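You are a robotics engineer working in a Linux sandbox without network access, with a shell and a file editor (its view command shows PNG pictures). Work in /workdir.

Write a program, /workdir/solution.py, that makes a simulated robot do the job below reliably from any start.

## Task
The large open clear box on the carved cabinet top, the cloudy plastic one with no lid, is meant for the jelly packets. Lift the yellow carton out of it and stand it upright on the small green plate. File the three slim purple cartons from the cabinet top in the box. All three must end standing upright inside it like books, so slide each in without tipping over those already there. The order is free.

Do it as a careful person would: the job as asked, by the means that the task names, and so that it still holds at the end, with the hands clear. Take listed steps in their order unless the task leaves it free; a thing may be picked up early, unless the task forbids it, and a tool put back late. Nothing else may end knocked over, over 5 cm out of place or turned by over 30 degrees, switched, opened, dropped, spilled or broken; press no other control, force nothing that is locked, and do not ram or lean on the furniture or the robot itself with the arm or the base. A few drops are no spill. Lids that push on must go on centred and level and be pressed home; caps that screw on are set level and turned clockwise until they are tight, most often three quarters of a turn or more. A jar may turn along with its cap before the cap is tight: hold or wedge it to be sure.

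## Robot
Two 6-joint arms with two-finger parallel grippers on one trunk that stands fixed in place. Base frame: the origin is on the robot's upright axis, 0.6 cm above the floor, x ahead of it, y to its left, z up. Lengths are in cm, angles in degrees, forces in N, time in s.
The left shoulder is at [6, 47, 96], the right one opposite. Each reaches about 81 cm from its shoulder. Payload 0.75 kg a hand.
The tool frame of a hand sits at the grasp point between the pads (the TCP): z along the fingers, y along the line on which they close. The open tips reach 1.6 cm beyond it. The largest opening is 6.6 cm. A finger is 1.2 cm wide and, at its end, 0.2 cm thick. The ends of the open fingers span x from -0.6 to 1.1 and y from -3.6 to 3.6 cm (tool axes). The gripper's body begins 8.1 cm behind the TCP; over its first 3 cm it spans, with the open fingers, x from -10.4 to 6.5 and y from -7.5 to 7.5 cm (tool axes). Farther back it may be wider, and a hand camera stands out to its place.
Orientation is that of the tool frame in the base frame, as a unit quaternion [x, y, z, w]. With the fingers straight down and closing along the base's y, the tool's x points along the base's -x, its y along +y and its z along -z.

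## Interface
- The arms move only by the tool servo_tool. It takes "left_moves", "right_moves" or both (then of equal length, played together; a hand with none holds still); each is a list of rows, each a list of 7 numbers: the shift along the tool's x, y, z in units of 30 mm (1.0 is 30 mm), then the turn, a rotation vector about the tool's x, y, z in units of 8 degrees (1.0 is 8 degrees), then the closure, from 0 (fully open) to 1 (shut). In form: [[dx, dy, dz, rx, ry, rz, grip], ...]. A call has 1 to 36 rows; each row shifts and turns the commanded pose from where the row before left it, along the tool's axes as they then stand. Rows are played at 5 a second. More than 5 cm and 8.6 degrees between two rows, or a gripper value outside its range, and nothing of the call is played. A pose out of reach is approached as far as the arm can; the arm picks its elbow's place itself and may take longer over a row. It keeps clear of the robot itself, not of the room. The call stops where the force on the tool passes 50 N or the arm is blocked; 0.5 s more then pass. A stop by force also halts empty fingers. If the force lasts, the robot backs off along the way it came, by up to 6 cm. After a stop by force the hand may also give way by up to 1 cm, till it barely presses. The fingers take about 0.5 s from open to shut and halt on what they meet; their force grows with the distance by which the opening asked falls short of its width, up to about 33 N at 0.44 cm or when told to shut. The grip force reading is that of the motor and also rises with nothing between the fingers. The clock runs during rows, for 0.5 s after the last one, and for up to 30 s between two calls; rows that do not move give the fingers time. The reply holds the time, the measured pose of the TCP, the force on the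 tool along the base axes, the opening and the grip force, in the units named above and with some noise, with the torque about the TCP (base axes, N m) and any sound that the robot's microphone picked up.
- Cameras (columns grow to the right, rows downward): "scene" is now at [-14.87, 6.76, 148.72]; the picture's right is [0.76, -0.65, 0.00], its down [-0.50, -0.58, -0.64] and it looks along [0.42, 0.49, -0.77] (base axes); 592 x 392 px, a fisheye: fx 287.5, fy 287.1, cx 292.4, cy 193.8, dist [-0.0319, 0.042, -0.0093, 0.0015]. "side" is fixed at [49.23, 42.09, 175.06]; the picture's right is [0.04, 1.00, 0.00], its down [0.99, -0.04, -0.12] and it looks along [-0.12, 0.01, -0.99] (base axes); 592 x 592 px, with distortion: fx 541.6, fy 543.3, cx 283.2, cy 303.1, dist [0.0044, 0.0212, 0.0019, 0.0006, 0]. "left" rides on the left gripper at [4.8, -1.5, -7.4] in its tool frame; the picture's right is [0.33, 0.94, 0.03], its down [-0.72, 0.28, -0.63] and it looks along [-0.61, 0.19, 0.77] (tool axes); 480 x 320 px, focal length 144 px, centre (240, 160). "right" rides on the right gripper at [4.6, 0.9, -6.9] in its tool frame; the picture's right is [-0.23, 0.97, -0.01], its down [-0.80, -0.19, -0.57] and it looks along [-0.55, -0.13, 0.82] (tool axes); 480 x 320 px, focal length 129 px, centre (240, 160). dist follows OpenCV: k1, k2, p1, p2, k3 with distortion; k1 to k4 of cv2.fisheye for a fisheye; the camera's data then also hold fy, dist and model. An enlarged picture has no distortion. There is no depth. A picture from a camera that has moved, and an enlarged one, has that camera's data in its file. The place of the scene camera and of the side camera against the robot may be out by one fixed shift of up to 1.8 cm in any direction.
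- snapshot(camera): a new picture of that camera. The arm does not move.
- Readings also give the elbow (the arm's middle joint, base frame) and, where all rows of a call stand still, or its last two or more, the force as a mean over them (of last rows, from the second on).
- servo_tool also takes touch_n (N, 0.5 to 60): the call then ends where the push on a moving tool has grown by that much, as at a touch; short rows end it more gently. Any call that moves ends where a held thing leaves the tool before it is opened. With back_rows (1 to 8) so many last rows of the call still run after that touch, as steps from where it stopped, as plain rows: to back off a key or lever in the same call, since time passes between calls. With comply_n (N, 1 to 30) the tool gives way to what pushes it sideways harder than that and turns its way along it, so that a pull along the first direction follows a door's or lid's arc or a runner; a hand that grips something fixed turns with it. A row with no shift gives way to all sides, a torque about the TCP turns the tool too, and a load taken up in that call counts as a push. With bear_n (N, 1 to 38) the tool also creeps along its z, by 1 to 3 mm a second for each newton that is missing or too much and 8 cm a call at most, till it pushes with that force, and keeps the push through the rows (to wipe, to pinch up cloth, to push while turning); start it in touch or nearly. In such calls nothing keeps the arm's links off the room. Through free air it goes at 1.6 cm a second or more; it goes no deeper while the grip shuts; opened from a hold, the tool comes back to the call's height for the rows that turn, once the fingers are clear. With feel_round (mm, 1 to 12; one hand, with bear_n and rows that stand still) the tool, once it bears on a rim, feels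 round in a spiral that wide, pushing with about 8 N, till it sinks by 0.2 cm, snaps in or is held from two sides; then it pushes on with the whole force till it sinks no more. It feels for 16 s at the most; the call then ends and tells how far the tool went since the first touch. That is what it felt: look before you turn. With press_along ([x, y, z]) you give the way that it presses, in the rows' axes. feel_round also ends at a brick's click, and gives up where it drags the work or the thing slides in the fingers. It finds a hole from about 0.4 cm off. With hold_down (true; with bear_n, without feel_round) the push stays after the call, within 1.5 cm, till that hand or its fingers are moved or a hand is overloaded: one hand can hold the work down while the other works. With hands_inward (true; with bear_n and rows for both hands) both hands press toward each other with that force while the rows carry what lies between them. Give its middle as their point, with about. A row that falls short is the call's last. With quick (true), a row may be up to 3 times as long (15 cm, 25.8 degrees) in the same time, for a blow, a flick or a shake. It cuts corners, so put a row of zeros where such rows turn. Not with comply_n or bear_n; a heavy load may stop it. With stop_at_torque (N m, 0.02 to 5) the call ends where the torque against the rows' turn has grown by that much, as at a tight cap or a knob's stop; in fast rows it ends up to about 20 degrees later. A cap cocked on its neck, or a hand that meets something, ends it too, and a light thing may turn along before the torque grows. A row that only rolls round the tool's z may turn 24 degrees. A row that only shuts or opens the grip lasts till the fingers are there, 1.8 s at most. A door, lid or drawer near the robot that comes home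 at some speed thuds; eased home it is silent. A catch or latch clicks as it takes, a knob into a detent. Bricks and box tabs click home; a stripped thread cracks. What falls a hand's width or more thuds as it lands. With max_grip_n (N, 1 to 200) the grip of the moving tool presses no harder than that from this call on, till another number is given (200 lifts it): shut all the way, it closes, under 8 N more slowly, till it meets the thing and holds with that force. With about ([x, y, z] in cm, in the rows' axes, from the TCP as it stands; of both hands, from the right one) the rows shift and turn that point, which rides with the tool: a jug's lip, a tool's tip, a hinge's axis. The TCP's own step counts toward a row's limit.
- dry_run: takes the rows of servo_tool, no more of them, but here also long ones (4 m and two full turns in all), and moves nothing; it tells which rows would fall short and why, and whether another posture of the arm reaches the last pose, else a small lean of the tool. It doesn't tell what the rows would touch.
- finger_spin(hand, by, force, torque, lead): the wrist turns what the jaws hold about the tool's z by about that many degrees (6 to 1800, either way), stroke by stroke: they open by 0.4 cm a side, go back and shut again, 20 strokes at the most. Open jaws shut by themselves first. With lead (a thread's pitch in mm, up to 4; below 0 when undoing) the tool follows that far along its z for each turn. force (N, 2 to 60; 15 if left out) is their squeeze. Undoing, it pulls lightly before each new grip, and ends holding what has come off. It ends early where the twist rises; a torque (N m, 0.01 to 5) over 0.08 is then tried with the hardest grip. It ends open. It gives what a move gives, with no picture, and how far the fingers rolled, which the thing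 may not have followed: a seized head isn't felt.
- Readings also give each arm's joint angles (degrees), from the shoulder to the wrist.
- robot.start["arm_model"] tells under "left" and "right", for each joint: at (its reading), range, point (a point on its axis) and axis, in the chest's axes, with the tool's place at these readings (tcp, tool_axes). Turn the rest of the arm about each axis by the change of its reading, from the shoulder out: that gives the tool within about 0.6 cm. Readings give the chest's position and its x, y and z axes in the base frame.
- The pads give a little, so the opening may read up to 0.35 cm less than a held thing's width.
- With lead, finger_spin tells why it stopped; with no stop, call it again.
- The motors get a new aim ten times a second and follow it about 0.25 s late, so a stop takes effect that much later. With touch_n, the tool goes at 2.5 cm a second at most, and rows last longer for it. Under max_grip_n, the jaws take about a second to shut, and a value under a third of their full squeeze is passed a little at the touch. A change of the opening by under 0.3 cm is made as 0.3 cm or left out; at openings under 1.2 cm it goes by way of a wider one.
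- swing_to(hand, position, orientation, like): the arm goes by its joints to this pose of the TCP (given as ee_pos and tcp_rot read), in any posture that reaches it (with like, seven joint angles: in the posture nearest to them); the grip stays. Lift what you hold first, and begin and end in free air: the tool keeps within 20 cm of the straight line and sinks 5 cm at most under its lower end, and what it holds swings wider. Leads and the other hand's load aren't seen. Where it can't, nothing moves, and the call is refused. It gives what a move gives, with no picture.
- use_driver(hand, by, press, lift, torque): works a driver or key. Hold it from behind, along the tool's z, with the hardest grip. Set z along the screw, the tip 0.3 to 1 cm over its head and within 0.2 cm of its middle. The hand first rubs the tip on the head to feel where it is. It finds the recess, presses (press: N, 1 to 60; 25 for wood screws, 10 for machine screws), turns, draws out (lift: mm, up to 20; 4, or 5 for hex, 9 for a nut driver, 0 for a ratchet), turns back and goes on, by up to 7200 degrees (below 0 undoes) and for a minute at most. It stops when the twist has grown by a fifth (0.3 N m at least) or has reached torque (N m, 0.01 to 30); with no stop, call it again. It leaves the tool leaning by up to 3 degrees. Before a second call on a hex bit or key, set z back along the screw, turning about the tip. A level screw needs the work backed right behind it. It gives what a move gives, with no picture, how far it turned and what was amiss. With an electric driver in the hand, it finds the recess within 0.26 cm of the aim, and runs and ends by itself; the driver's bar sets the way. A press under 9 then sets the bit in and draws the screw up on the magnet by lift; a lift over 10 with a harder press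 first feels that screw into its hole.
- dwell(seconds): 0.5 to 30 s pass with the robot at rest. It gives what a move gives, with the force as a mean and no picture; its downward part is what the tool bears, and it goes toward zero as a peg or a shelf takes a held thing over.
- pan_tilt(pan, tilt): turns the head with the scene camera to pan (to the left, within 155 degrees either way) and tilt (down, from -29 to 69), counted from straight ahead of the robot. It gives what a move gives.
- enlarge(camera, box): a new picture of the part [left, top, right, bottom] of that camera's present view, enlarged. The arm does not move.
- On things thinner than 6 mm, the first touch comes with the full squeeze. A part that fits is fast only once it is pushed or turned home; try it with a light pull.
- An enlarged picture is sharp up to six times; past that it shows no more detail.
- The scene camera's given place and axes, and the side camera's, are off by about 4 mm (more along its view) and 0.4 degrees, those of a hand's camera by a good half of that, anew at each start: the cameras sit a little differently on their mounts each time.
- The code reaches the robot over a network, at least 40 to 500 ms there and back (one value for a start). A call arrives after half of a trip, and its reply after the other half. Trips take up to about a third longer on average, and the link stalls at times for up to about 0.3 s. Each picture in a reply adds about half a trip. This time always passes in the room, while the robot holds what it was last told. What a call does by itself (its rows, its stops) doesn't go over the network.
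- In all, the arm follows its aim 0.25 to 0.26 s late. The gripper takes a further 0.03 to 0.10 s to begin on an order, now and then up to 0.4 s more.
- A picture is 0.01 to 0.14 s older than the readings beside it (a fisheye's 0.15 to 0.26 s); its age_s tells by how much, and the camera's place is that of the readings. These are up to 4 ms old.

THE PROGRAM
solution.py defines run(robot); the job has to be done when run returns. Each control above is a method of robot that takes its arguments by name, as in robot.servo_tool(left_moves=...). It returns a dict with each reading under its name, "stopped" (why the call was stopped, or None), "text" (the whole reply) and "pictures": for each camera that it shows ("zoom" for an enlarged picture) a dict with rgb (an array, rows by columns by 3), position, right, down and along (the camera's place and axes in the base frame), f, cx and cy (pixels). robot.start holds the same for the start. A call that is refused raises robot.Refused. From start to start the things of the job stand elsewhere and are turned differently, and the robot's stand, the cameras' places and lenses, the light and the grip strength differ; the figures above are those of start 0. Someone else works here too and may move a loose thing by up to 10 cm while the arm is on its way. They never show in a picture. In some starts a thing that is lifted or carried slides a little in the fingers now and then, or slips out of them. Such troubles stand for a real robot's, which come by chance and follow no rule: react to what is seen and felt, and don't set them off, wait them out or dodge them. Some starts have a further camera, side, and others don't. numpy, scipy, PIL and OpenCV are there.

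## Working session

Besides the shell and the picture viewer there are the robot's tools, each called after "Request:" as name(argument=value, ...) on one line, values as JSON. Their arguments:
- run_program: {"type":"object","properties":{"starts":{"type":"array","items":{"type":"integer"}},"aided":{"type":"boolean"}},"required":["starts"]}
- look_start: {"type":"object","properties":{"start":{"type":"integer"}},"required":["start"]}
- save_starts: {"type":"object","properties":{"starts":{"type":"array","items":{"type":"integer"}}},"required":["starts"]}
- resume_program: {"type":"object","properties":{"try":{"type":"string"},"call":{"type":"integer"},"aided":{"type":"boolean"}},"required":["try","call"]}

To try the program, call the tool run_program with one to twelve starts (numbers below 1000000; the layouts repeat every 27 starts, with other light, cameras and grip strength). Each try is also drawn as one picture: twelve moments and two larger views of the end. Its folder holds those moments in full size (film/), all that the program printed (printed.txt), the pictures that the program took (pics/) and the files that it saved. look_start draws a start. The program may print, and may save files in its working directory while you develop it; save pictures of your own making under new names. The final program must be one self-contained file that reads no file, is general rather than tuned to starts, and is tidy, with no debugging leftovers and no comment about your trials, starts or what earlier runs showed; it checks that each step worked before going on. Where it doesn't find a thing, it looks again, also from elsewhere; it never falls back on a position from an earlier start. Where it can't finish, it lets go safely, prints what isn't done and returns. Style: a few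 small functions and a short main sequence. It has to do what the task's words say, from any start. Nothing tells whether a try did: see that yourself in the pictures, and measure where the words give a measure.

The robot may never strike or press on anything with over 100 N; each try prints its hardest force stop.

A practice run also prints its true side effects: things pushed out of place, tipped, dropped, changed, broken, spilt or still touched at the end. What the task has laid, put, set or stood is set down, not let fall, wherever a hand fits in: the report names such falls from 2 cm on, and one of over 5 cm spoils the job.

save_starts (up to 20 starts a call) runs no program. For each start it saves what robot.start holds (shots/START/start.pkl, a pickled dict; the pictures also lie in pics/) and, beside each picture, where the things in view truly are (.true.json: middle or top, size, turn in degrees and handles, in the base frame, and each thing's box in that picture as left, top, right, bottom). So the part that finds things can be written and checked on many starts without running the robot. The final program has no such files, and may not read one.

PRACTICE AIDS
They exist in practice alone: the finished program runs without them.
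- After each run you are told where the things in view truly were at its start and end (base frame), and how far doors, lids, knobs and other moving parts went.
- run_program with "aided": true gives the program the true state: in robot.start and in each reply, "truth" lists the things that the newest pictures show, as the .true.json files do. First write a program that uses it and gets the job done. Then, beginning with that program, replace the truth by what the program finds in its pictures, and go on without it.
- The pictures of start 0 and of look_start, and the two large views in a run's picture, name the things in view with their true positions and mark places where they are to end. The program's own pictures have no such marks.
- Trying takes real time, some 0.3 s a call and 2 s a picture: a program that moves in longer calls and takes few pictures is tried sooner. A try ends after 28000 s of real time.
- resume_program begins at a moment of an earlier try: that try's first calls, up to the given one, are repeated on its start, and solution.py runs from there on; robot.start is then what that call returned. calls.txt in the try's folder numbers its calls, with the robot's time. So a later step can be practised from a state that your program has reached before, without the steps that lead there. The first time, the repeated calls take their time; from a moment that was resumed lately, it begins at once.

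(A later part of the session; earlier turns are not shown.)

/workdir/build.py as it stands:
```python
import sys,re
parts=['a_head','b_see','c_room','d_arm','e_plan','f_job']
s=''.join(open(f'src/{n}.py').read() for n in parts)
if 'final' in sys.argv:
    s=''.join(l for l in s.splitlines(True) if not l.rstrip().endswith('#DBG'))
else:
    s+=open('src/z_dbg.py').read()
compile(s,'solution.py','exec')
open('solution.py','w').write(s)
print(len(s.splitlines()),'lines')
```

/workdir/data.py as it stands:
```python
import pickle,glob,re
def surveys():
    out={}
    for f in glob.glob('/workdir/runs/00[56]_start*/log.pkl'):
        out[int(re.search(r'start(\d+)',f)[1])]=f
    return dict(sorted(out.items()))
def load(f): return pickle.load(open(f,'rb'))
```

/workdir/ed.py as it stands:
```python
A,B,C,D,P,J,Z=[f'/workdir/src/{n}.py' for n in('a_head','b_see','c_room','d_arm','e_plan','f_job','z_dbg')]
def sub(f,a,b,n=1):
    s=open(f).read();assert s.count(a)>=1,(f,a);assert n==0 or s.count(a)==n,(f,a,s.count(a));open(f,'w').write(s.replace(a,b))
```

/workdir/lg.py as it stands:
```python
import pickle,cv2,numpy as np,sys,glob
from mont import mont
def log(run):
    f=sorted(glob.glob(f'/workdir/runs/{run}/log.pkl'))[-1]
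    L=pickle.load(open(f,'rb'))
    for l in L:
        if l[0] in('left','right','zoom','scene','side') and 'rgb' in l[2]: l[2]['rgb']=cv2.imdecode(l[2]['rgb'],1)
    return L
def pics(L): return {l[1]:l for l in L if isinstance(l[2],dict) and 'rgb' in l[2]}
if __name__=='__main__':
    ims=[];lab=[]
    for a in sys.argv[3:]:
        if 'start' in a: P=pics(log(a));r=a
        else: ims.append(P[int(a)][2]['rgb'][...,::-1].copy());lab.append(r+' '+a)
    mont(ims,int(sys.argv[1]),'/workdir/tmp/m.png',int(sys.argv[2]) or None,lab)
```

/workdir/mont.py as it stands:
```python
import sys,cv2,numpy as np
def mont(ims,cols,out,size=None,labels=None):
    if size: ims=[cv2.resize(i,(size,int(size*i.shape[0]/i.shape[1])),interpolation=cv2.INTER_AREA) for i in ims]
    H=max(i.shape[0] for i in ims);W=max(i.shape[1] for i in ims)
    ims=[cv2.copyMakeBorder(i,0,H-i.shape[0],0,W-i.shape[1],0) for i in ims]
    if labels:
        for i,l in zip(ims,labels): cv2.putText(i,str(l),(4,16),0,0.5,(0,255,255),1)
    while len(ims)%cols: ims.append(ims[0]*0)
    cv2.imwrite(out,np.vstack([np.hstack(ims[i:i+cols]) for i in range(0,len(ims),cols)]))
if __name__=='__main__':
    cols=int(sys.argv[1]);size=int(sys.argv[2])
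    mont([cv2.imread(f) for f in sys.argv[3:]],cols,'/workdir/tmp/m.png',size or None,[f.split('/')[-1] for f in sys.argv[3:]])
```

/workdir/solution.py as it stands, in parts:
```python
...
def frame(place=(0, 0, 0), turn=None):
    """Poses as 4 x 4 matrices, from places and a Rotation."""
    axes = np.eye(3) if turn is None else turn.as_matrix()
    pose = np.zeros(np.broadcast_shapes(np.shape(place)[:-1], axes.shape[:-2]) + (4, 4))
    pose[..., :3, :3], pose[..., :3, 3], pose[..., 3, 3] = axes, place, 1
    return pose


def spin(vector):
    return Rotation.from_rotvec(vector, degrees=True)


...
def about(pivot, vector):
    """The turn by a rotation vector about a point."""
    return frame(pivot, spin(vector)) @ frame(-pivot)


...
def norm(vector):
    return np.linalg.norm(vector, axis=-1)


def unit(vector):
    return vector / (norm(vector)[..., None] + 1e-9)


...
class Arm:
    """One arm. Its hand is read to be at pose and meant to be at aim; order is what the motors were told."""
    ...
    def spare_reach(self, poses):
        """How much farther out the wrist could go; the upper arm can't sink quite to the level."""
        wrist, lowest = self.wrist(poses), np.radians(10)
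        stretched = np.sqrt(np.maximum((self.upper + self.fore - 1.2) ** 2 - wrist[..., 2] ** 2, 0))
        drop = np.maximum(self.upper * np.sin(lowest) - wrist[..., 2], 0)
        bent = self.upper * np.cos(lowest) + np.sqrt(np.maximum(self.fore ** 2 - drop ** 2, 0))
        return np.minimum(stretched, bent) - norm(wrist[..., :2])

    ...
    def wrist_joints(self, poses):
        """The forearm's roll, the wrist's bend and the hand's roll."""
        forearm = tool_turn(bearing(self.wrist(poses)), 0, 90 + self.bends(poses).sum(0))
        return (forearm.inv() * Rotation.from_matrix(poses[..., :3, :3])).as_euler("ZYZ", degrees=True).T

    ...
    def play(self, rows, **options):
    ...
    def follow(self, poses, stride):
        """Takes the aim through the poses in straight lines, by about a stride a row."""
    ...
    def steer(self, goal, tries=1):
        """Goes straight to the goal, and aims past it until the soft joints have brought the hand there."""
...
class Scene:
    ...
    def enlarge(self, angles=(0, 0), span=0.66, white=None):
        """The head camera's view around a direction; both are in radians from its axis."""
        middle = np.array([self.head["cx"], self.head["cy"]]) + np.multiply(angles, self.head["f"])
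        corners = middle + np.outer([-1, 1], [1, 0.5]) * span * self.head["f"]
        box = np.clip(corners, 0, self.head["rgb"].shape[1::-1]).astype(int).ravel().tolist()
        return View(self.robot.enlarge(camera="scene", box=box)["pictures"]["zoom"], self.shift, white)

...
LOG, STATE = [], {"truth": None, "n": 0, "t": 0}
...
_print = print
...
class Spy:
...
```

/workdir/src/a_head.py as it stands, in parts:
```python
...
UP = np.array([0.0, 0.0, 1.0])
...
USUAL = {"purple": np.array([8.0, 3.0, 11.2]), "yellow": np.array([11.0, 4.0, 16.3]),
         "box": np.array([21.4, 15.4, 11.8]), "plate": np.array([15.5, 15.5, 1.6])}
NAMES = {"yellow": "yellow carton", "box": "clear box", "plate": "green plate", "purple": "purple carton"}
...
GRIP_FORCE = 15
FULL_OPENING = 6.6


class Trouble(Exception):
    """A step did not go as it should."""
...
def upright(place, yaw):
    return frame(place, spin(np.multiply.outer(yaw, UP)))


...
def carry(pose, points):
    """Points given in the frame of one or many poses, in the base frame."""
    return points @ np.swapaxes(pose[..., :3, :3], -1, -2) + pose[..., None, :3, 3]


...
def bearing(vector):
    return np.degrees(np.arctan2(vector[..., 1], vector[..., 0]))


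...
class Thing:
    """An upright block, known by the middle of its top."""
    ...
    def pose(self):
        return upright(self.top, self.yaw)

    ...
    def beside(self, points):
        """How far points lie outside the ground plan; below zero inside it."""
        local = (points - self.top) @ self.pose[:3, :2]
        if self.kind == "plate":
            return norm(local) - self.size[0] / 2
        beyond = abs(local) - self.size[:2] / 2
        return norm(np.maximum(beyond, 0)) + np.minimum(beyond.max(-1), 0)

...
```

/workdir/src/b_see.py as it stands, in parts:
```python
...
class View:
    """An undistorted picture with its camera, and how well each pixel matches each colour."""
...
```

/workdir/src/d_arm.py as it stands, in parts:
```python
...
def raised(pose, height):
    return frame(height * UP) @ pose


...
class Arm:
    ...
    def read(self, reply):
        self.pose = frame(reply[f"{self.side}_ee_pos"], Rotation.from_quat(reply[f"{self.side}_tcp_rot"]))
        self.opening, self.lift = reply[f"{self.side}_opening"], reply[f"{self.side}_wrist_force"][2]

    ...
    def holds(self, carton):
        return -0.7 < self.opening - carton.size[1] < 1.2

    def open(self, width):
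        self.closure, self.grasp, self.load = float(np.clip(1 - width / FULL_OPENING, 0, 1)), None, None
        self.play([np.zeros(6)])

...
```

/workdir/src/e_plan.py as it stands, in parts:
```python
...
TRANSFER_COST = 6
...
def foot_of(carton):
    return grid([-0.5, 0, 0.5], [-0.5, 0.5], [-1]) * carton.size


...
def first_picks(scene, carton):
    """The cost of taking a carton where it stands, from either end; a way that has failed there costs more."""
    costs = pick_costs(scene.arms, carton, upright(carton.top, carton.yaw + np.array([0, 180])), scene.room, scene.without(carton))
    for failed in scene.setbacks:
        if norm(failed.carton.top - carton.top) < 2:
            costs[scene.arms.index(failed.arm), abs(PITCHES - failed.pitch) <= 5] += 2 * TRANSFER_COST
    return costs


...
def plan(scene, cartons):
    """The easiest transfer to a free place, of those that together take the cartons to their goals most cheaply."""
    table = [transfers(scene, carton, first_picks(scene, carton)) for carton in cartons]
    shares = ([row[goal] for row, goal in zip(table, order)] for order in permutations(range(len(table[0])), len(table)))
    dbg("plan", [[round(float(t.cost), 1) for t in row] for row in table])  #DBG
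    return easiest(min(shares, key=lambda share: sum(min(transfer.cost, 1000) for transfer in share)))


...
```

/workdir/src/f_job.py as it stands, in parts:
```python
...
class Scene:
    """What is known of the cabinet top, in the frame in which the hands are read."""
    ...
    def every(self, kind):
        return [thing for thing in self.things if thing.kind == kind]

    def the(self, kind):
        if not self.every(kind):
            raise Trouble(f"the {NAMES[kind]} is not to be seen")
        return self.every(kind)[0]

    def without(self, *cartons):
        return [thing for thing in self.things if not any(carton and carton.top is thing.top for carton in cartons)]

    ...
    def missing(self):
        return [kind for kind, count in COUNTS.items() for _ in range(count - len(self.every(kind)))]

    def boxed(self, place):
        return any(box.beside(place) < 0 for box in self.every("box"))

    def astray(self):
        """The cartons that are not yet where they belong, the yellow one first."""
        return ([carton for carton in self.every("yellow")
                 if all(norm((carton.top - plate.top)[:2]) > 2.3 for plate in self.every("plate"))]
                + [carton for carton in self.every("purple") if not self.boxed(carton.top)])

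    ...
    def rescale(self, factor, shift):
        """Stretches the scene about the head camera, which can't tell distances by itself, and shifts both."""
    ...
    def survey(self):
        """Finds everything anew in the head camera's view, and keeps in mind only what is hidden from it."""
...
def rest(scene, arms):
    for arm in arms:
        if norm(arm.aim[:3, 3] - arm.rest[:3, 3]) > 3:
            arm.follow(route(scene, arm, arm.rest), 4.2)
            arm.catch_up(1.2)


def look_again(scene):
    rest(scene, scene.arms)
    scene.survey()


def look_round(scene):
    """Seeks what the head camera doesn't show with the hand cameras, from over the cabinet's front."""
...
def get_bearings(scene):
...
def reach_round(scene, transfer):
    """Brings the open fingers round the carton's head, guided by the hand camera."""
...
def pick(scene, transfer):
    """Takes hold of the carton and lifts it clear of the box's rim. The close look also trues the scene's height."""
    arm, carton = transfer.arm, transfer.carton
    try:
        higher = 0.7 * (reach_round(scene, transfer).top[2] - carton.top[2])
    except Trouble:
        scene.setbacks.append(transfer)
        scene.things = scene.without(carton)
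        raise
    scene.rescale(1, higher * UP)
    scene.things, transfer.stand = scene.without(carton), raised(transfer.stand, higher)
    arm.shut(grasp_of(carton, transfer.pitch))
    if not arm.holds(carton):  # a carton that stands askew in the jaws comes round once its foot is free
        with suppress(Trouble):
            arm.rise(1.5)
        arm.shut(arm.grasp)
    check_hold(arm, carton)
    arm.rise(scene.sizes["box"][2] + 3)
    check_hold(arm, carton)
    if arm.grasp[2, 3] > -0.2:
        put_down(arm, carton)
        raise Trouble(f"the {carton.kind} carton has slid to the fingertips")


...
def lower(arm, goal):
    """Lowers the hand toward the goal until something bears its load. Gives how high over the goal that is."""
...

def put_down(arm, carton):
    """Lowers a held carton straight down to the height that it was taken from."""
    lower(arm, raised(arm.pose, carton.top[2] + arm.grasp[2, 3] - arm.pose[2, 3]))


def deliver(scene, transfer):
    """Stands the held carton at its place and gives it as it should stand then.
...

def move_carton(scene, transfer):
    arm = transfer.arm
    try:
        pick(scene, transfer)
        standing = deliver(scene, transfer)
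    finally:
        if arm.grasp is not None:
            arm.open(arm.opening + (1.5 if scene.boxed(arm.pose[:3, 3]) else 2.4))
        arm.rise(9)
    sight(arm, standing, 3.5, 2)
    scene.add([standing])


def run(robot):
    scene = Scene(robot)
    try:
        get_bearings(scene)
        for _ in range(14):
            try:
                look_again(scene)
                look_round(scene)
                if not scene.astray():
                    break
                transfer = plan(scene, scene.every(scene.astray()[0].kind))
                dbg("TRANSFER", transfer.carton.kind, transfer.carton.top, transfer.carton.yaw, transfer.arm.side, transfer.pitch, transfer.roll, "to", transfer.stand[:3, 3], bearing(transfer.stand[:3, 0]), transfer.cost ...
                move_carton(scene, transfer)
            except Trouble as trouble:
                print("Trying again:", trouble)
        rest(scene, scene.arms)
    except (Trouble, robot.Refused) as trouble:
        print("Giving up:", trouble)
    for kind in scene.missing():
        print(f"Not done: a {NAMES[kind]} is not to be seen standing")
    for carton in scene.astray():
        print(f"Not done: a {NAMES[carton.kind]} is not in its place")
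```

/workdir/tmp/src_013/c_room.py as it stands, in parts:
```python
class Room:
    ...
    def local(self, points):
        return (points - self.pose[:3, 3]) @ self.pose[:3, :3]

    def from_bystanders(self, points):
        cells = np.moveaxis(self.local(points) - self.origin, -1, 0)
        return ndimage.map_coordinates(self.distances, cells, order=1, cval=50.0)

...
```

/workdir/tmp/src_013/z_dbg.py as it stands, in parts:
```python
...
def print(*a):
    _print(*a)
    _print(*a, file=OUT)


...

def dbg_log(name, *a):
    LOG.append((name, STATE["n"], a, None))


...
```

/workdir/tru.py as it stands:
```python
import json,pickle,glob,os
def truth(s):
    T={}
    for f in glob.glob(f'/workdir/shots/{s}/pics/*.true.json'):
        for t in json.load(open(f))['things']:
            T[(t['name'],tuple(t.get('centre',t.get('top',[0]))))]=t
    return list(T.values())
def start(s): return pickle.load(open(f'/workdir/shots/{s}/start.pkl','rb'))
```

```bash
cd /workdir && cat > e6.py <<'E'
import sys,os
os.environ['OMP_NUM_THREADS']=os.environ['OPENBLAS_NUM_THREADS']='1'
exec(''.join(open(f'src/{n}.py').read() for n in('a_head','b_see','c_room','d_arm','e_plan','f_job')))
from data import *
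from tru import truth,start
import time,copy
from multiprocessing import Pool
np.set_printoptions(precision=0,suppress=True,linewidth=200)
dbg=dbg_scene=lambda *a:None
class Rb: pass
REL=[]
for s in range(27):
    T=truth(s);g=lambda n:[t for t in T if t['name'].startswith(n) and len(t['size'])==3]
    y=g('dried')[0];R=upright([0,0,0],y['yaw']+180)[:2,:2];k=y['size'][0]/11
    REL.append(sorted([(np.array(t['centre'][:2])-y['centre'][:2])@R/k for t in g('jelly')],key=lambda p:-p[1]))
def make(s,f):
    L=load(f);l=[l for l in L if l[0]=='wide'][0];T=truth(s%27)
    rb=Rb();rb.start=start(s%27);sc=Scene(rb)
    g=lambda n:[t for t in T if t['name'].startswith(n) and len(t['size'])==3]
    j=g('jelly')[0];sc.level=j['foot_top_z'][0];k=np.array(j['size'])[[0,0,2]]/USUAL['purple'][[0,0,2]]
    sc.sizes={a:b*k for a,b in USUAL.items()};sc.enlarge=lambda:View(l[2],sc.shift);sc.survey()
    sc.rescale(1,np.append(g('dried')[0]['centre'][:2]-sc.the('yellow').top[:2],0));sc.survey()
    return sc,upright([0,0,0],g('dried')[0]['yaw']+180)[:2,:2]*k[0]
def one(a):
  s,f=a;sc,R=make(s,f);base=[copy.deepcopy(t) for t in sc.things if t.kind!='purple'];res=[]
  for rep in range(int(sys.argv[1])):
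    if sys.argv[2:] and f'{s}.{rep}' not in sys.argv[2:]: continue
    rng=np.random.default_rng([s,rep]);sc.things=copy.deepcopy(base);d=[]
    for i in range(3):
        for _ in range(300):
            p=sc.the('box').top[:2]+R@(REL[rng.integers(27)][i]+rng.normal(0,1.5,2))
            c=Thing('purple',np.r_[p,sc.level+sc.sizes['purple'][2]],rng.uniform(0,180),sc.sizes['purple']);ft=carry(c.pose,foot_of(c))
            if min(t.beside(ft).min()-(t.kind=='purple') for t in sc.things)>1.3 and sc.room.from_bystanders(ft+UP).min()>1.5 and 6<sc.room.local(ft)[:,1].min() and sc.room.local(ft)[:,1].max()<sc.room.sure[2]+1: break
        sc.things.append(c);d.append(np.r_[p,c.yaw])
    out=[];worst=0
    for i in range(12):
        c=sc.astray()
        if not c:break
        try:t=plan(sc,sc.every(c[0].kind))
        except Trouble as e: out.append(str(e));worst=999;break
        th=[x for x in sc.without() if x.top is t.carton.top][0];p=th.top[:2]
        th.top=t.stand[:3,3].copy();th.yaw=bearing(t.stand[:3,0])
        w='B' if sc.boxed(th.top) else 'P' if sc.the('plate').beside(th.top)<0 else 'R(%.0f,%.0f)'%tuple(th.top[:2])
        if th.kind=='purple':out.append(f'{p}{t.arm.side[0].upper()} p{t.pitch:.0f} r{t.roll:.0f} {w} c{t.cost-6:.0f}');worst=max(worst,t.cost-6)
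    else: worst=998
    res.append((worst,f'{s}.{rep} box{sc.the("box").top} '+' '.join(map(str,d))+' '+' | '.join(out)))
  return res
if __name__=='__main__':
  R=sum(Pool(2).map(one,[a for a in surveys().items() if a[0]<27 and (not sys.argv[2:] or any(x.split('.')[0]==str(a[0]) for x in sys.argv[2:]))],1),[])
  print(len(R),np.percentile([r[0] for r in R],[25,50,75,90,95]))
  for w,t in sorted(R,reverse=True)[:16]:print(round(w),t[:260])
E
time python3 e6.py 5
```

```text
Still running in the background as job /tmp/bash_jobs.1000/43d358065d4a (pid 6219).
```

```bash
cat /tmp/bash_jobs.1000/43d358065d4a/stdout /tmp/bash_jobs.1000/43d358065d4a/stderr
```

```text
115 [ 4.  7. 12. 21. 35.]
67 26.4 box[ 51. -10.  71.] [54.  6. 74.] [ 59. -28.  58.] [ 44. -41.   3.] [ 59. -28.]R p15 r0 B c0 | [ 44. -41.]R p0 r0 B c0 | [54.  6.]L p20 r16 R(48,8) c67 | [48.  8.]R p40 r-28 B c48
65 26.0 box[ 51. -10.  71.] [56.  6. 91.] [ 54. -29. 153.] [ 46. -42.  43.] [ 54. -29.]R p15 r0 B c0 | [ 46. -42.]R p0 r0 B c0 | [56.  6.]L p30 r12 R(48,8) c65 | [48.  8.]R p40 r-28 B c48
58 26.1 box[ 51. -10.  71.] [ 48.   6. 137.] [ 55. -33.  53.] [ 46. -29.   9.] [ 55. -33.]R p15 r0 B c0 | [ 46. -29.]R p0 r0 B c0 | [48.  6.]L p20 r0 R(48,8) c58 | [48.  8.]R p40 r-28 B c48
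48 26.3 box[ 51. -10.  71.] [50.  7. 31.] [ 54. -27. 175.] [ 46. -49. 159.] [ 54. -27.]R p0 r0 B c0 | [ 46. -49.]R p15 r-8 B c2 | [50.  7.]R p45 r12 B c48
43 21.1 box[56. 20. 83.] [49. 37. 78.] [ 61.   1. 133.] [ 53. -16. 139.] [49. 37.]L p5 r0 B c1 | [ 53. -16.]R p25 r0 R(48,1) c9 | [48.  1.]L p15 r4 B c1 | [61.  1.]L p35 r28 B c43
36 26.2 box[ 51. -10.  71.] [47.  7. 90.] [ 56. -28.  73.] [ 51. -45.  71.] [ 56. -28.]R p15 r0 B c0 | [ 51. -45.]R p0 r0 B c0 | [47.  7.]R p25 r-24 B c36
35 3.0 box[46. 47. 76.] [ 27.  54. 105.] [52. 28. 86.] [ 71.  13. 159.] [52. 28.]L p15 r0 B c1 | [27. 54.]L p-10 r0 B c3 | [71. 13.]L p50 r4 R(44,26) c35 | [44. 26.]L p15 r0 B c1
32 3.3 box[46. 47. 76.] [31. 55. 33.] [52. 28. 16.] [ 70.  13. 135.] [52. 28.]L p15 r0 B c1 | [31. 55.]L p0 r-4 B c8 | [70. 13.]L p45 r4 B c32
26 22.4 box[61. 13. 76.] [ 59.  34. 121.] [ 57.  -6. 134.] [ 64. -27. 116.] [59. 34.]L p15 r0 B c1 | [ 64. -27.]R p20 r8 R(47,-2) c12 | [47. -2.]L p30 r0 B c1 | [57. -6.]L p50 r12 B c26
24 7.2 box[51.  5. 74.] [58. 19.  2.] [ 54. -14.   9.] [ 48. -33.  12.] [58. 19.]L p5 r-4 B c4 | [ 54. -14.]R p10 r0 R(47,-11) c23 | [ 47. -11.]L p40 r12 B c14 | [ 48. -33.]R p30 r-16 B c24
23 21.2 box[56. 20. 83.] [ 64.  36. 143.] [ 65.   2. 168.] [ 64. -13. 113.] [64. 36.]L p25 r0 B c1 | [65.  2.]L p50 r0 B c20 | [ 64. -13.]R p20 r-24 R(48,-1) c23 | [48. -1.]L p20 r4 B c2
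21 25.2 box[55. -9. 84.] [ 67.   5. 174.] [ 56. -26. 158.] [ 59. -37.   5.] [ 59. -37.]R p20 r0 B c0 | [ 56. -26.]R p0 r8 B c3 | [67.  5.]L p45 r-12 B c21
21 17.2 box[48. 13. 78.] [ 46.  32. 172.] [ 56.  -3. 165.] [ 48. -23. 101.] [46. 32.]L p10 r0 B c0 | [ 48. -23.]R p5 r0 R(44,-7) c7 | [44. -7.]L p20 r0 B c2 | [56. -3.]R p25 r12 R(44,-7) c21 | [44. -7.]L p25 r0 B c1
20 22.3 box[61. 13. 76.] [ 48.  31. 132.] [ 61. -12. 131.] [ 64. -23. 115.] [48. 31.]L p15 r0 B c0 | [ 61. -12.]R p15 r20 R(47,-3) c20 | [47. -3.]L p40 r0 B c9 | [ 64. -23.]R p10 r16 R(47,-5) c16 | [47. -5.]L p35 r4 B c2
20 21.0 box[56. 20. 83.] [57. 38. 35.] [62.  2. 79.] [65. -7. 47.] [57. 38.]L p5 r0 B c0 | [65. -7.]R p40 r0 R(48,1) c9 | [48.  1.]L p15 r4 B c1 | [62.  2.]R p50 r-16 R(49,-1) c20 | [49. -1.]L p25 r0 B c1
19 12.1 box[ 54. -19.  79.] [ 56.  -1. 150.] [ 53. -38. 163.] [ 49. -46. 175.] [ 53. -38.]R p10 r0 B c0 | [ 49. -46.]R p10 r0 B c0 | [56. -1.]R p20 r24 B c19

real	18m12.608s
user	34m54.167s
sys	0m1.030s
```

```bash
cd /workdir && python3 - <<'E'
from ed import *
sub(J,'''        higher = 0.7 * (reach_round(scene, transfer).top[2] - carton.top[2])
    except Trouble:
        scene.setbacks.append(transfer)
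        scene.things = scene.without(carton)
        raise
    scene.rescale(1, higher * UP)
    scene.things, transfer.stand = scene.without(carton), raised(transfer.stand, higher)
''','''        higher = 0.7 * (reach_round(scene, transfer).top[2] - carton.top[2])
        scene.rescale(1, higher * UP)
    finally:
        scene.things = scene.without(carton)
    transfer.stand = raised(transfer.stand, higher)
''')
sub(J,'''        put_down(arm, carton)
        raise Trouble(f"the {carton.kind} carton has slid''','''        raise Trouble(f"the {carton.kind} carton has slid''')
sub(J,'''def put_down(arm, carton):
    """Lowers a held carton straight down to the height that it was taken from."""
    lower(arm, raised(arm.pose, carton.top[2] + arm.grasp[2, 3] - arm.pose[2, 3]))


''','')
sub(J,'''    put_down(arm, carton)
''','')
sub(J,'''def move_carton(scene, transfer):
    arm = transfer.arm
    try:
        pick(scene, transfer)
        standing = deliver(scene, transfer)
    finally:
''','''def move_carton(scene, transfer):
    """Carries out a transfer and sees that the carton stands. Whatever fails, it is set down before the hand opens."""
    arm, carton = transfer.arm, transfer.carton
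    try:
        pick(scene, transfer)
        standing = deliver(scene, transfer)
    except (Trouble, scene.robot.Refused):
        scene.setbacks.append(transfer)
        if arm.grasp is not None and arm.holds(carton):
            lower(arm, raised(arm.pose, carton.top[2] + arm.grasp[2, 3] - arm.pose[2, 3]))
        raise
    finally:
''')
sub(P,"+= 2 * TRANSFER_COST\n","+= TRANSFER_COST\n")
s=open(J).read();i=s.index('def run(robot):')
s=s[:i]+'''def move_cartons(scene):
    """Looks, plans and moves a carton, until a fresh look finds none astray."""
    for _ in range(ROUNDS):
        try:
            look_again(scene)
            look_round(scene)
            if not scene.astray():
                return
            transfer = plan(scene, scene.every(scene.astray()[0].kind))
            dbg_transfer(transfer)  #DBG
            move_carton(scene, transfer)
        except Trouble as trouble:
            print("Trying again:", trouble)


def report(scene):
    for kind in scene.missing():
        print(f"Not done: a {NAMES[kind]} is not to be seen standing")
    for carton in scene.astray():
        print(f"Not done: a {NAMES[carton.kind]} is not in its place")


def run(robot):
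    scene = Scene(robot)
    try:
        get_bearings(scene)
        move_cartons(scene)
        rest(scene, scene.arms)
    except (Trouble, robot.Refused) as trouble:
        print("Giving up:", trouble)
    report(scene)
'''
open(J,'w').write(s)
sub(A,"FULL_OPENING = 6.6\n","FULL_OPENING = 6.6\nROUNDS = 16\n")
sub(Z,"def dbg_log(name",'''FAKE = [[0, 0], [6, 5], [0, 0], [-2, 2], [0, -9], [0, 0]]


def dbg_transfer(t):
    dbg("TRANSFER", t.carton.kind, t.carton.top, t.carton.yaw, t.arm.side, t.pitch, t.roll, "to", t.stand[:3, 3], bearing(t.stand[:3, 0]), t.cost)
    if FAKE:
        t.carton.top[:2] -= FAKE.pop(0)


def dbg_log(name''')
E
python3 build.py
```

```text
1326 lines
```

Request:
run_program(starts=[72,74,76,79], aided=true)

```text
start 72: the program ran to its end; ended at 274 s after 145 calls; force stops 0; side effects: none; picture: runs/016_start72/film.png
truly, at the start (base frame, cm): dried mango box middle [49.5, 3.3, 73.1], turned -174.0 degrees; small plate middle [46.0, 39.0, 65.7], turned -178.0 degrees; jelly powder box middle [50.2, 20.2, 70.2], turned -1.0 degrees; food box top [49.5, 3.3, 65.2], turned -84.0 degrees; jelly powder box middle [53.6, -22.6, 70.2], turned 115.0 degrees; jelly powder box middle [54.6, -15.1, 70.2], turned 173.0 degrees; food box middle [49.5, 3.3, 70.5], turned -84.0 degrees; salted plums jar middle [63.0, 30.8, 70.7], turned 164.0 degrees; red wine bottle middle [67.1, -34.9, 78.4], turned -18.0 degrees; vase middle [60.5, -48.4, 74.7], turned -178.0 degrees
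truly, at the end (base frame, cm): dried mango box middle [45.2, 38.6, 74.0], turned -170.0 degrees; small plate middle [45.0, 38.5, 65.7], turned -180.0 degrees; jelly powder box middle [49.3, 9.1, 70.6], turned 2.0 degrees; food box top [49.5, 3.1, 65.2], turned -84.0 degrees; jelly powder box middle [48.8, 3.5, 70.6], turned -173.0 degrees; jelly powder box middle [49.7, -3.1, 70.6], turned -168.0 degrees
truly, parts that move: carved cabinet left door turns from 0 (shut) to 100 (open) degrees: 0 at the start, 0 to 0 on the way, 0 at the end; carved cabinet right door turns from 0 (shut) to 100 (open) degrees: 0 at the start, 0 to 0 on the way, 0 at the end
Trying again: the purple carton doesn't stand where it should
Trying again: the purple carton doesn't stand where it should

start 74: the program ran to its end; ended at 568 s after 213 calls; force stops 0; side effects: jelly powder box tipped; picture: runs/016_start74/film.png
truly, at the start (base frame, cm): dried mango box middle [35.7, 3.9, 64.5], turned 178.0 degrees; small plate middle [42.2, 31.2, 57.9], turned -67.0 degrees; jelly powder box middle [34.8, 18.5, 61.9], turned 175.0 degrees; food box top [35.7, 3.9, 57.4], turned -92.0 degrees; jelly powder box middle [39.5, -23.1, 61.9], turned 37.0 degrees; jelly powder box middle [42.5, -14.0, 61.9], turned 124.0 degrees; food box middle [35.7, 3.9, 62.2], turned -92.0 degrees; kitchen roll middle [49.2, 48.9, 65.3], turned -63.0 degrees; vase middle [42.9, -45.6, 65.9], turned 128.0 degrees
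truly, at the end (base frame, cm): dried mango box middle [42.6, 30.6, 65.3], turned 159.0 degrees; small plate middle [42.6, 30.7, 57.9], turned -67.0 degrees; jelly powder box middle [36.2, 9.4, 62.3], turned 171.0 degrees; jelly powder box middle [39.7, -20.4, 58.5], turned 67.0 degrees; jelly powder box middle [35.1, 2.8, 62.3], turned -4.0 degrees
truly, parts that move: carved cabinet left door turns from 0 (shut) to 100 (open) degrees: 0 at the start, 0 to 0 on the way, 0 at the end; carved cabinet right door turns from 0 (shut) to 100 (open) degrees: 0 at the start, 0 to 0 on the way, 0 at the end
Trying again: the purple carton doesn't stand where it should
Trying again: the purple carton has been moved
Trying again: the purple carton has been moved
Trying again: the right arm stopped in row 8 (right hand): the held thing left the tool; the commanded pose is now the measured one
Trying again: the purple carton doesn't stand where it should
Trying again: the purple carton doesn't stand where it should
Trying again: the right hand doesn't hold the purple carton
Trying again: the purple carton has been moved
Trying again: the purple carton has been moved
Trying again: the right hand doesn't hold the purple carton
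Trying again: the purple carton doesn't stand where it should
Trying again: the purple carton has been moved
Not done: a purple carton is not to be seen standing

start 76: the program ran to its end; ended at 337 s after 202 calls; force stops 0; side effects: none; picture: runs/016_start76/film.png
truly, at the start (base frame, cm): dried mango box middle [60.8, 12.9, 72.5], turned -175.0 degrees; small plate middle [47.7, 45.3, 65.2], turned 176.0 degrees; jelly powder box middle [56.2, 28.8, 69.7], turned -174.0 degrees; jelly powder box middle [64.6, -26.8, 69.7], turned 64.0 degrees; jelly powder box middle [50.5, -13.3, 69.7], turned -63.0 degrees; food box middle [60.8, 12.9, 70.0], turned -85.0 degrees; brandy bottle middle [63.5, 55.7, 75.4], turned -22.0 degrees
truly, at the end (base frame, cm): dried mango box middle [47.9, 45.4, 73.3], turned 150.0 degrees; small plate middle [47.9, 45.2, 65.2], turned 176.0 degrees; jelly powder box middle [60.9, 19.7, 70.1], turned -175.0 degrees; jelly powder box middle [60.0, 7.1, 70.1], turned -180.0 degrees; jelly powder box middle [60.2, 13.2, 70.1], turned 4.0 degrees
truly, parts that move: carved cabinet left door turns from 0 (shut) to 100 (open) degrees: 0 at the start, 0 to 0 on the way, 0 at the end; carved cabinet right door turns from 0 (shut) to 100 (open) degrees: 0 at the start, 0 to 0 on the way, 0 at the end
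Trying again: the purple carton doesn't stand where it should
Trying again: the purple carton doesn't stand where it should

start 79: the program ran to its end; ended at 253 s after 170 calls; force stops 0; side effects: none; picture: runs/016_start79/film.png
truly, at the start (base frame, cm): dried mango box middle [54.5, -9.1, 80.2], turned 173.0 degrees; small plate middle [64.3, 22.5, 72.0], turned 0.0 degrees; jelly powder box middle [57.6, 7.6, 77.0], turned 177.0 degrees; jelly powder box middle [59.9, -35.0, 77.0], turned -105.0 degrees; jelly powder box middle [50.2, -30.8, 77.0], turned -172.0 degrees; food box middle [54.5, -9.1, 77.3], turned -97.0 degrees
truly, at the end (base frame, cm): dried mango box middle [64.4, 22.5, 81.3], turned -9.0 degrees; small plate middle [64.4, 22.5, 72.0], turned 0.0 degrees; jelly powder box middle [54.3, -2.6, 77.4], turned 171.0 degrees; jelly powder box middle [53.6, -14.8, 77.4], turned 170.0 degrees; jelly powder box middle [54.8, -8.6, 77.4], turned 172.0 degrees
truly, parts that move: carved cabinet right door turns from 0 (shut) to 100 (open) degrees: 0 at the start, 0 to 0 on the way, 0 at the end; carved cabinet left door turns from 0 (shut) to 100 (open) degrees: 0 at the start, 0 to 0 on the way, 0 at the end
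Trying again: the yellow carton doesn't stand where it should
Trying again: the purple carton doesn't stand where it should
```

```bash
cd /workdir && python3 sm.py 016_start74 | cut -c1-230; grep "TRANSFER\|SIGHT\|LOOK" runs/016_start74/dbg.txt | awk '/TRANSFER/{n++} n>=4' | cut -c1-190 | head -40
```

```text
== 016_start74 #36 plate[0.6, -0.5, 0.0]
 S#12 q1.5 z-4.0 g0.94 1.9 S#14 q1.6 z-1.2 g0.99 1.3
 yL p5 r0 c6 S#18 q1.9 z-0.7 S#20 q1.9 z-0.6 H3.0/5 H3.0/5 H3.0/4 hang#29 t1/1 con0.1 #36 tilt1 foot58.2 S#40 q1.9 z-1.0
 pL p0 r-4 c7 !!Trying again: the purple carton doesn't stand where it should
 pL p0 r-4 c7 S#49 q1.8 z-1.1 S#51 q1.8 z-0.5 H1.6/-3 H1.7/-4 H1.7/-4 hang#60 t5/5 con0.3 #69 tilt0 foot57.4 S#73 q1.9 z-1.1
 pR p5 r0 c8 S#77 q1.3 z-0.6 !!Trying again: the purple carton has been moved
 pR p5 r0 c8 S#82 q1.8 z-0.8 !!Trying again: the purple carton has been moved
 pR p5 r0 c8 S#87 q1.7 z-0.7 S#89 q1.9 z-0.6 H2.1/5 <#94 stopped in row 8 (right hand): the held thing left the tool;> !!Trying again: the right arm stopped in row 8 (right hand): the held thing left the tool; the commanded pose i
 pR p5 r0 c8 !!Trying again: the purple carton doesn't stand where it should
 pR p5 r0 c8 !!Trying again: the purple carton doesn't stand where it should
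 pR p-5 r0 c9 S#110 q1.0 z0.9 S#112 q1.2 z-0.8 !!Trying again: the right hand doesn't hold the purple carton
 pR p10 r0 c10 S#123 q1.0 z-0.8 !!Trying again: the purple carton has been moved
 pR p10 r0 c11 S#128 q1.6 z-0.5 S#130 q1.9 z-0.8 H3.0/11 H2.9/10 H2.9/11 hang#140 t1/1 con1.0 #151 tilt1 foot57.4 S#155 q1.8 z-0.8
 pL p20 r-8 c9 S#159 q1.9 z-0.6 S#162 q2.0 z-0.6 H2.2/20 H2.1/20 H2.1/20 hang#171 t4/6 con0.7 #180 tilt3 foot57.4 S#184 q1.8 z-0.8
 pR p-10 r0 c9 S#188 q1.1 z-0.3 !!Trying again: the purple carton has been moved
 pR p-10 r0 c9 S#193 q1.1 z-0.1 S#195 q1.2 z-0.7 !!Trying again: the right hand doesn't hold the purple carton
 pR p10 r0 c9 !!Trying again: the purple carton doesn't stand where it should
 pR p-10 r0 c10 S#211 q1.2 z0.1 !!Trying again: the purple carton has been moved
TRANSFER purple [ 40.93 -23.94  66.17] 37.48 right 5.0 0.0 to [35.84 -1.53 66.62] -1.88 7.5
  SIGHT #77 [ 39.65 -22.11  66.16] 37.76 off [ 2.62 -0.15 -1.14] q 1.28 E [ 0.15  0.99 -0.59] 0.76 size [7.5 2.8 9.7]
TRANSFER purple [ 40.94 -23.94  66.17] 37.48 right 5.0 0.0 to [35.84 -1.53 66.62] -1.87 7.5
  SIGHT #82 [ 42.9  -13.19  65.99] -49.26 off [ 0.03 -0.7   4.  ] q 1.76 E [ 0.4   0.81 -0.76] 6.74 size [7.5 2.8 9.7]
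TRANSFER purple [ 40.93 -23.95  66.17] 37.46 right 5.0 0.0 to [35.84 -1.53 66.62] -1.89 7.5
  SIGHT #87 [ 39.79 -22.38  66.07] 37.56 off [ 1.5  -0.31 -0.41] q 1.69 E [ 0.29  0.72 -0.68] 0.56 size [7.5 2.8 9.7]
  SIGHT #89 [ 39.96 -22.61  66.16] 37.72 off [ 0.17 -1.3  -1.03] q 1.85 E [ 0.46  0.49 -0.59] 0.72 size [7.5 2.8 9.7]
  LOOK #91 carton [39.5, -23.1, 61.9] rel [-0.43 -0.31  2.53] yaw -2.07 tilt 0 foot [57.1, 66.8] hand [39.  1.  4.]
  LOOK #93 carton [39.4, -23.0, 61.9] rel [-0.51 -0.05  2.55] yaw -2.06 tilt 0 foot [57.1, 66.8] hand [39.  1.  4.] HOLD [0.14 0.   2.06] 5.1 q 1.26
TRANSFER purple [ 35.87 -21.18  66.16] 337.85 right 5.0 0.0 to [35.84 -1.52 66.61] -1.89 7.74
TRANSFER purple [ 34.84 -18.38  66.16] 67.75 right 5.0 0.0 to [35.84 -1.52 66.61] -1.87 7.51
TRANSFER purple [ 34.88 -18.25  66.16] 68.44 right -5.0 0.0 to [35.83 -1.52 66.61] 178.13 9.02
  SIGHT #110 [ 35.34 -20.6   64.3 ] 68.04 off [2.46 5.46 1.62] q 1.0 E [-3.46 -0.8   0.95] 1.04 size [7.5 2.8 9.7]
  SIGHT #112 [ 35.84 -20.73  62.54] 68.38 off [2.99 6.11 0.24] q 1.2 E [-2.96 -0.93 -0.81] 1.38 size [7.5 2.8 9.7]
  LOOK #114 carton [39.0, -19.7, 58.5] rel [ 1.64 -2.23  2.38] yaw -1.07 tilt 90 foot [57.1, 59.8] hand [68. -7. -5.]
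TRANSFER purple [ 36.39 -21.29  63.63] 339.24 right 10.0 0.0 to [35.84 -1.52 64.08] -1.86 10.19
  SIGHT #123 [ 36.35 -20.25  62.51] -102.41 off [-5.52  3.5   4.  ] q 1.01 E [-2.85 -0.35 -0.84] 8.59 size [7.5 2.8 9.7]
TRANSFER purple [ 44.08 -14.25  63.63] 128.8 right 10.0 0.0 to [35.84 -1.52 64.08] -1.87 10.65
  SIGHT #128 [ 41.64 -13.46  66.25] 128.59 off [2.25 0.57 0.84] q 1.55 E [-0.96  0.24 -0.5 ] 1.59 size [7.5 2.8 9.7]
  SIGHT #130 [ 41.97 -13.29  65.91] 128.96 off [ 1.29 -0.78 -0.63] q 1.92 E [-0.63  0.41 -0.84] 1.96 size [7.5 2.8 9.7]
  LOOK #133 carton [42.6, -13.7, 61.9] rel [-0.39 -0.87  3.25] yaw -2.68 tilt 0 foot [57.1, 66.8] hand [130.   2.   9.]
  LOOK #135 carton [42.0, -14.2, 61.9] rel [-0.45 -0.12  3.26] yaw 3.31 tilt 0 foot [57.1, 66.8] hand [130.   2.  10.] HOLD [0.07 0.   2.96] 11.43 q 1.0
  LOOK #137 carton [42.2, -14.3, 75.8] rel [-0.44 -0.06  3.4 ] yaw 3.36 tilt 1 foot [70.9, 80.7] hand [130.   2.   9.] HOLD [0.22 0.   2.9 ] 10.18 q 1.19
  LOOK #139 carton [35.2, -1.7, 75.7] rel [-0.62  0.01  3.23] yaw 3.87 tilt 1 foot [70.8, 80.6] hand [-2. -0. 10.] HOLD [0.17 0.   2.89] 10.77 q 1.17
  LOOK #151 carton [35.6, -0.8, 62.3] rel [-0.57  0.09  3.27] yaw 3.19 tilt 1 foot [57.4, 67.2] hand [-4.  2. 11.]
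  SIGHT #155 [36.35 -1.12 66.31] -1.67 off [ 1.29  0.29 -0.78] q 1.84 E [ 0.85  0.18 -0.84] 0.33 size [7.5 2.8 9.7]
TRANSFER purple [36.49 -1.32 65.67] -1.29 left 20.0 -8.0 to [35.99  4.04 65.67] -2.57 8.85
  SIGHT #159 [36.54 -0.84 66.51] -1.65 off [-1.14 -0.42  1.47] q 1.92 E [ 1.04  0.46 -0.64] 0.35 size [7.5 2.8 9.7]
  SIGHT #162 [36.46 -0.82 66.59] -1.64 off [-1.12 -0.41  1.43] q 1.99 E [ 0.96  0.48 -0.56] 0.36 size [7.5 2.8 9.7]
  LOOK #164 carton [35.5, -1.3, 62.3] rel [-0.18 -0.63  2.46] yaw 1.26 tilt 0 foot [57.4, 67.2] hand [-3. -7. 19.]
  LOOK #166 carton [35.5, -1.5, 62.3] rel [-0.17 -0.83  2.47] yaw 2.26 tilt 2 foot [57.4, 67.2] hand [-3. -7. 19.] HOLD [0.65 0.   2.16] 19.87 q 0.9
  LOOK #168 carton [35.5, -1.4, 75.8] rel [-0.03 -0.73  2.47] yaw 2.85 tilt 1 foot [70.9, 80.7] hand [-3. -7. 19.] HOLD [ 0.67 -0.    2.13] 19.97 q 1.06
  LOOK #170 carton [35.2, 4.1, 76.2] rel [-0.02 -0.38  2.44] yaw 2.67 tilt 6 foot [71.1, 81.3] hand [-3.  1. 20.] HOLD [ 0.7  -0.    2.11] 19.87 q 0.98
  LOOK #180 carton [35.2, 3.2, 62.3] rel [-0.09 -0.83  2.32] yaw 1.61 tilt 3 foot [57.4, 67.3] hand [-5. -4. 20.]
  SIGHT #184 [35.92  3.24 66.36] -3.09 off [-1.08 -0.2   2.07] q 1.83 E [ 0.82  0.44 -0.79] 0.91 size [7.5 2.8 9.7]
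TRANSFER purple [ 36.15 -21.59  65.86] 336.5 right -10.0 0.0 to [36.39 -2.62 66.31] 177.44 8.85
  SIGHT #188 [ 36.98 -18.92  63.04] -108.38 off [1.23 5.44 4.  ] q 1.08 E [-2.12  1.28 -0.31] 4.62 size [7.5 2.8 9.7]
TRANSFER purple [ 35.02 -19.06  65.86] 66.39 right -10.0 0.0 to [36.39 -2.62 66.31] 177.42 8.83
  SIGHT #193 [ 37.08 -19.34  63.25] 66.32 off [1.57 3.43 0.23] q 1.08 E [-2.02  0.86 -0.1 ] -0.68 size [7.5 2.8 9.7]
  SIGHT #195 [ 37.55 -19.02  62.62] 66.64 off [ 2.02  3.6  -1.01] q 1.18 E [-1.55  1.18 -0.73] -0.36 size [7.5 2.8 9.7]
```

```bash
cd /workdir && sed -i 's/^FAKE = .*/FAKE = []/' src/z_dbg.py && grep SCENE runs/016_start74/dbg.txt | tail -11 | grep -o "SCENE #[0-9]*\|pur \[[^]]*\] [-0-9]* q[0-9.]*" | tr '\n' ' ' | sed 's/SCENE/\n/g'; echo; grep -h SCENE runs/01[45]*/dbg.txt | grep -o "pur \[[^]]*\] [-0-9]* q[0-9.]*" | sed 's/.*q//' | sort -n | head -30 | tr '\n' ' '; sed -n 92,100p runs/016_start74/calls.txt | cut -c1-150; python3 lg.py 3 500 016_start74 98 110 112
```

```text
 #85 pur [ 44.  -14.5  66.2] 129 q2.00 pur [37.  10.  66.6] -2 q1.93 pur [ 40.9 -23.9  66.2] 37 q1.89 
 #98 pur [ 44.  -14.4  66.2] 127 q1.98 pur [37.  10.  66.6] -2 q1.92 pur [ 35.9 -21.2  66.2] 158 q1.29 
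 #103 pur [ 44.  -14.4  66.2] 127 q1.95 pur [37.  10.  66.6] -2 q1.92 pur [ 34.8 -18.4  66.2] 68 q1.30 
 #108 pur [ 44.  -14.4  66.2] 127 q1.93 pur [37.  10.  66.6] -2 q1.92 pur [ 34.9 -18.3  66.2] 68 q1.30 
 #121 pur [37.  10.  64.1] -2 q1.92 pur [ 44.1 -14.2  63.6] 129 q1.92 pur [ 36.4 -21.3  63.6] 159 q1.31 
 #126 pur [ 44.1 -14.3  63.6] 129 q1.93 pur [37.  10.  64.1] -2 q1.93 pur [ 36.4 -21.3  63.6] 159 q1.31 
 #157 pur [36.5 -1.3 65.7] -1 q1.96 pur [37.   9.3 65.7] -2 q1.95 pur [ 36.2 -21.6  65.2] 156 q1.33 
 #186 pur [37.   9.7 66.3] -7 q1.77 pur [36.   2.9 66.3] -3 q1.77 pur [ 36.1 -21.6  65.9] 157 q1.34 
 #191 pur [36.   2.9 66.3] -3 q1.96 pur [37.   9.7 66.3] -7 q1.78 pur [ 35.  -19.1  65.9] 66 q1.18 
 #204 pur [36.   2.9 64. ] -3 q1.96 pur [37.   9.7 64. ] -7 q1.78 pur [ 38.4 -17.7  63.6] 157 q1.25 
 #209 pur [36.   2.9 64. ] -3 q1.96 pur [37.   9.7 64. ] -7 q1.79 pur [ 38.4 -17.7  63.6] 158 q1.25 
1.50 1.50 1.52 1.53 1.54 1.57 1.59 1.61 1.61 1.61 1.64 1.64 1.64 1.65 1.66 1.67 1.69 1.69 1.69 1.69 1.70 1.70 1.70 1.71 1.72 1.72 1.73 1.74 1.74 1.75 92 229.5 s servo_tool
93 229.9 s snapshot
94 233.4 s servo_tool
95 234.8 s servo_tool
96 236.9 s servo_tool
97 241.0 s servo_tool
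98 241.4 s enlarge
99 255.0 s servo_tool
100 255.4 s snapshot
```

View /workdir/tmp/m.png

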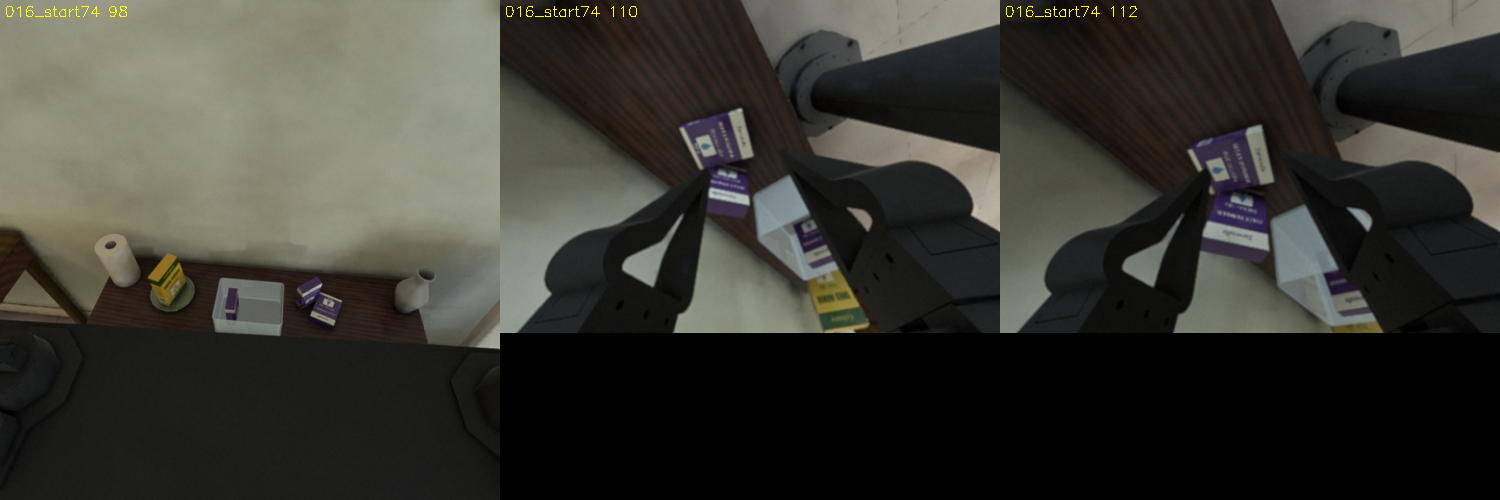

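```bash
cd /workdir && python3 build.py && cat > tmp/exp1.py <<'E'


def run(robot):
    robot = Spy(robot)
    r = robot.snapshot(camera="scene")
    import pickle as pk
    start = dict(robot.start)
    _print(list(start.keys()))
    start["pictures"] = {s: robot.snapshot(camera=s)["pictures"][s] for s in ("left", "right")}
    robot.start = start
    def state(tag):
        robot.snapshot(camera="right"); T = STATE["truth"]
        robot.enlarge(camera="scene", box=[300, 170, 440, 290])
        t = min([t for t in T + STATE["truth"] if t["name"][:5] == "jelly"], key=lambda t: norm(np.array(t["centre"]) - [38, -21, 58]))
        _print(tag, {k: t[k] for k in ("centre", "yaw", "tilt", "foot_top_z")}, arm.opening, arm.pose[:3, 3], arm.pose[:3, 3] - arm.aim[:3, 3], arm.lift)
        return t
    arm = Arm(robot, "right")
    t = state("start")
    c = np.array(t["centre"]); u = spin([0, 0, t["yaw"] + 90]).apply([1, 0, 0]); u *= -np.sign(u[0])
    corner = c + u * 9.7 / 2 + UP * 1.4
    z = -unit(u + UP); y = unit(UP - u) * SIGN; x = np.cross(y, z)
    g = frame(corner + z * 0.1, Rotation.from_matrix(np.column_stack([x, y, z])))
    _print(arm.spare_reach(g), arm.wrist_joints(g))
    arm.closure = 0.35
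    try:
        arm.follow([raised(g, 18), raised(g, 3)], 4)
        arm.steer(raised(g, 1), 3); state("above")
        arm.steer(g, 3); state("at")
        arm.closure = 1.0; arm.play([np.zeros(6)] * 2, max_grip_n=10); state("shut")
        foot = c - u * 9.7 / 2 - UP * 1.4; a0 = arm.aim
        for ang in (10, 25):
            arm.follow([about(foot, np.cross(u, UP) * ang) @ a0], 1); state(ang)
    except Trouble as e:
        _print(e); state("trouble")
    pickle.dump(LOG, open("log.pkl", "wb"))
SIGN = 1
E
cat tmp/exp1.py >> solution.py
```

```text
1326 lines
```

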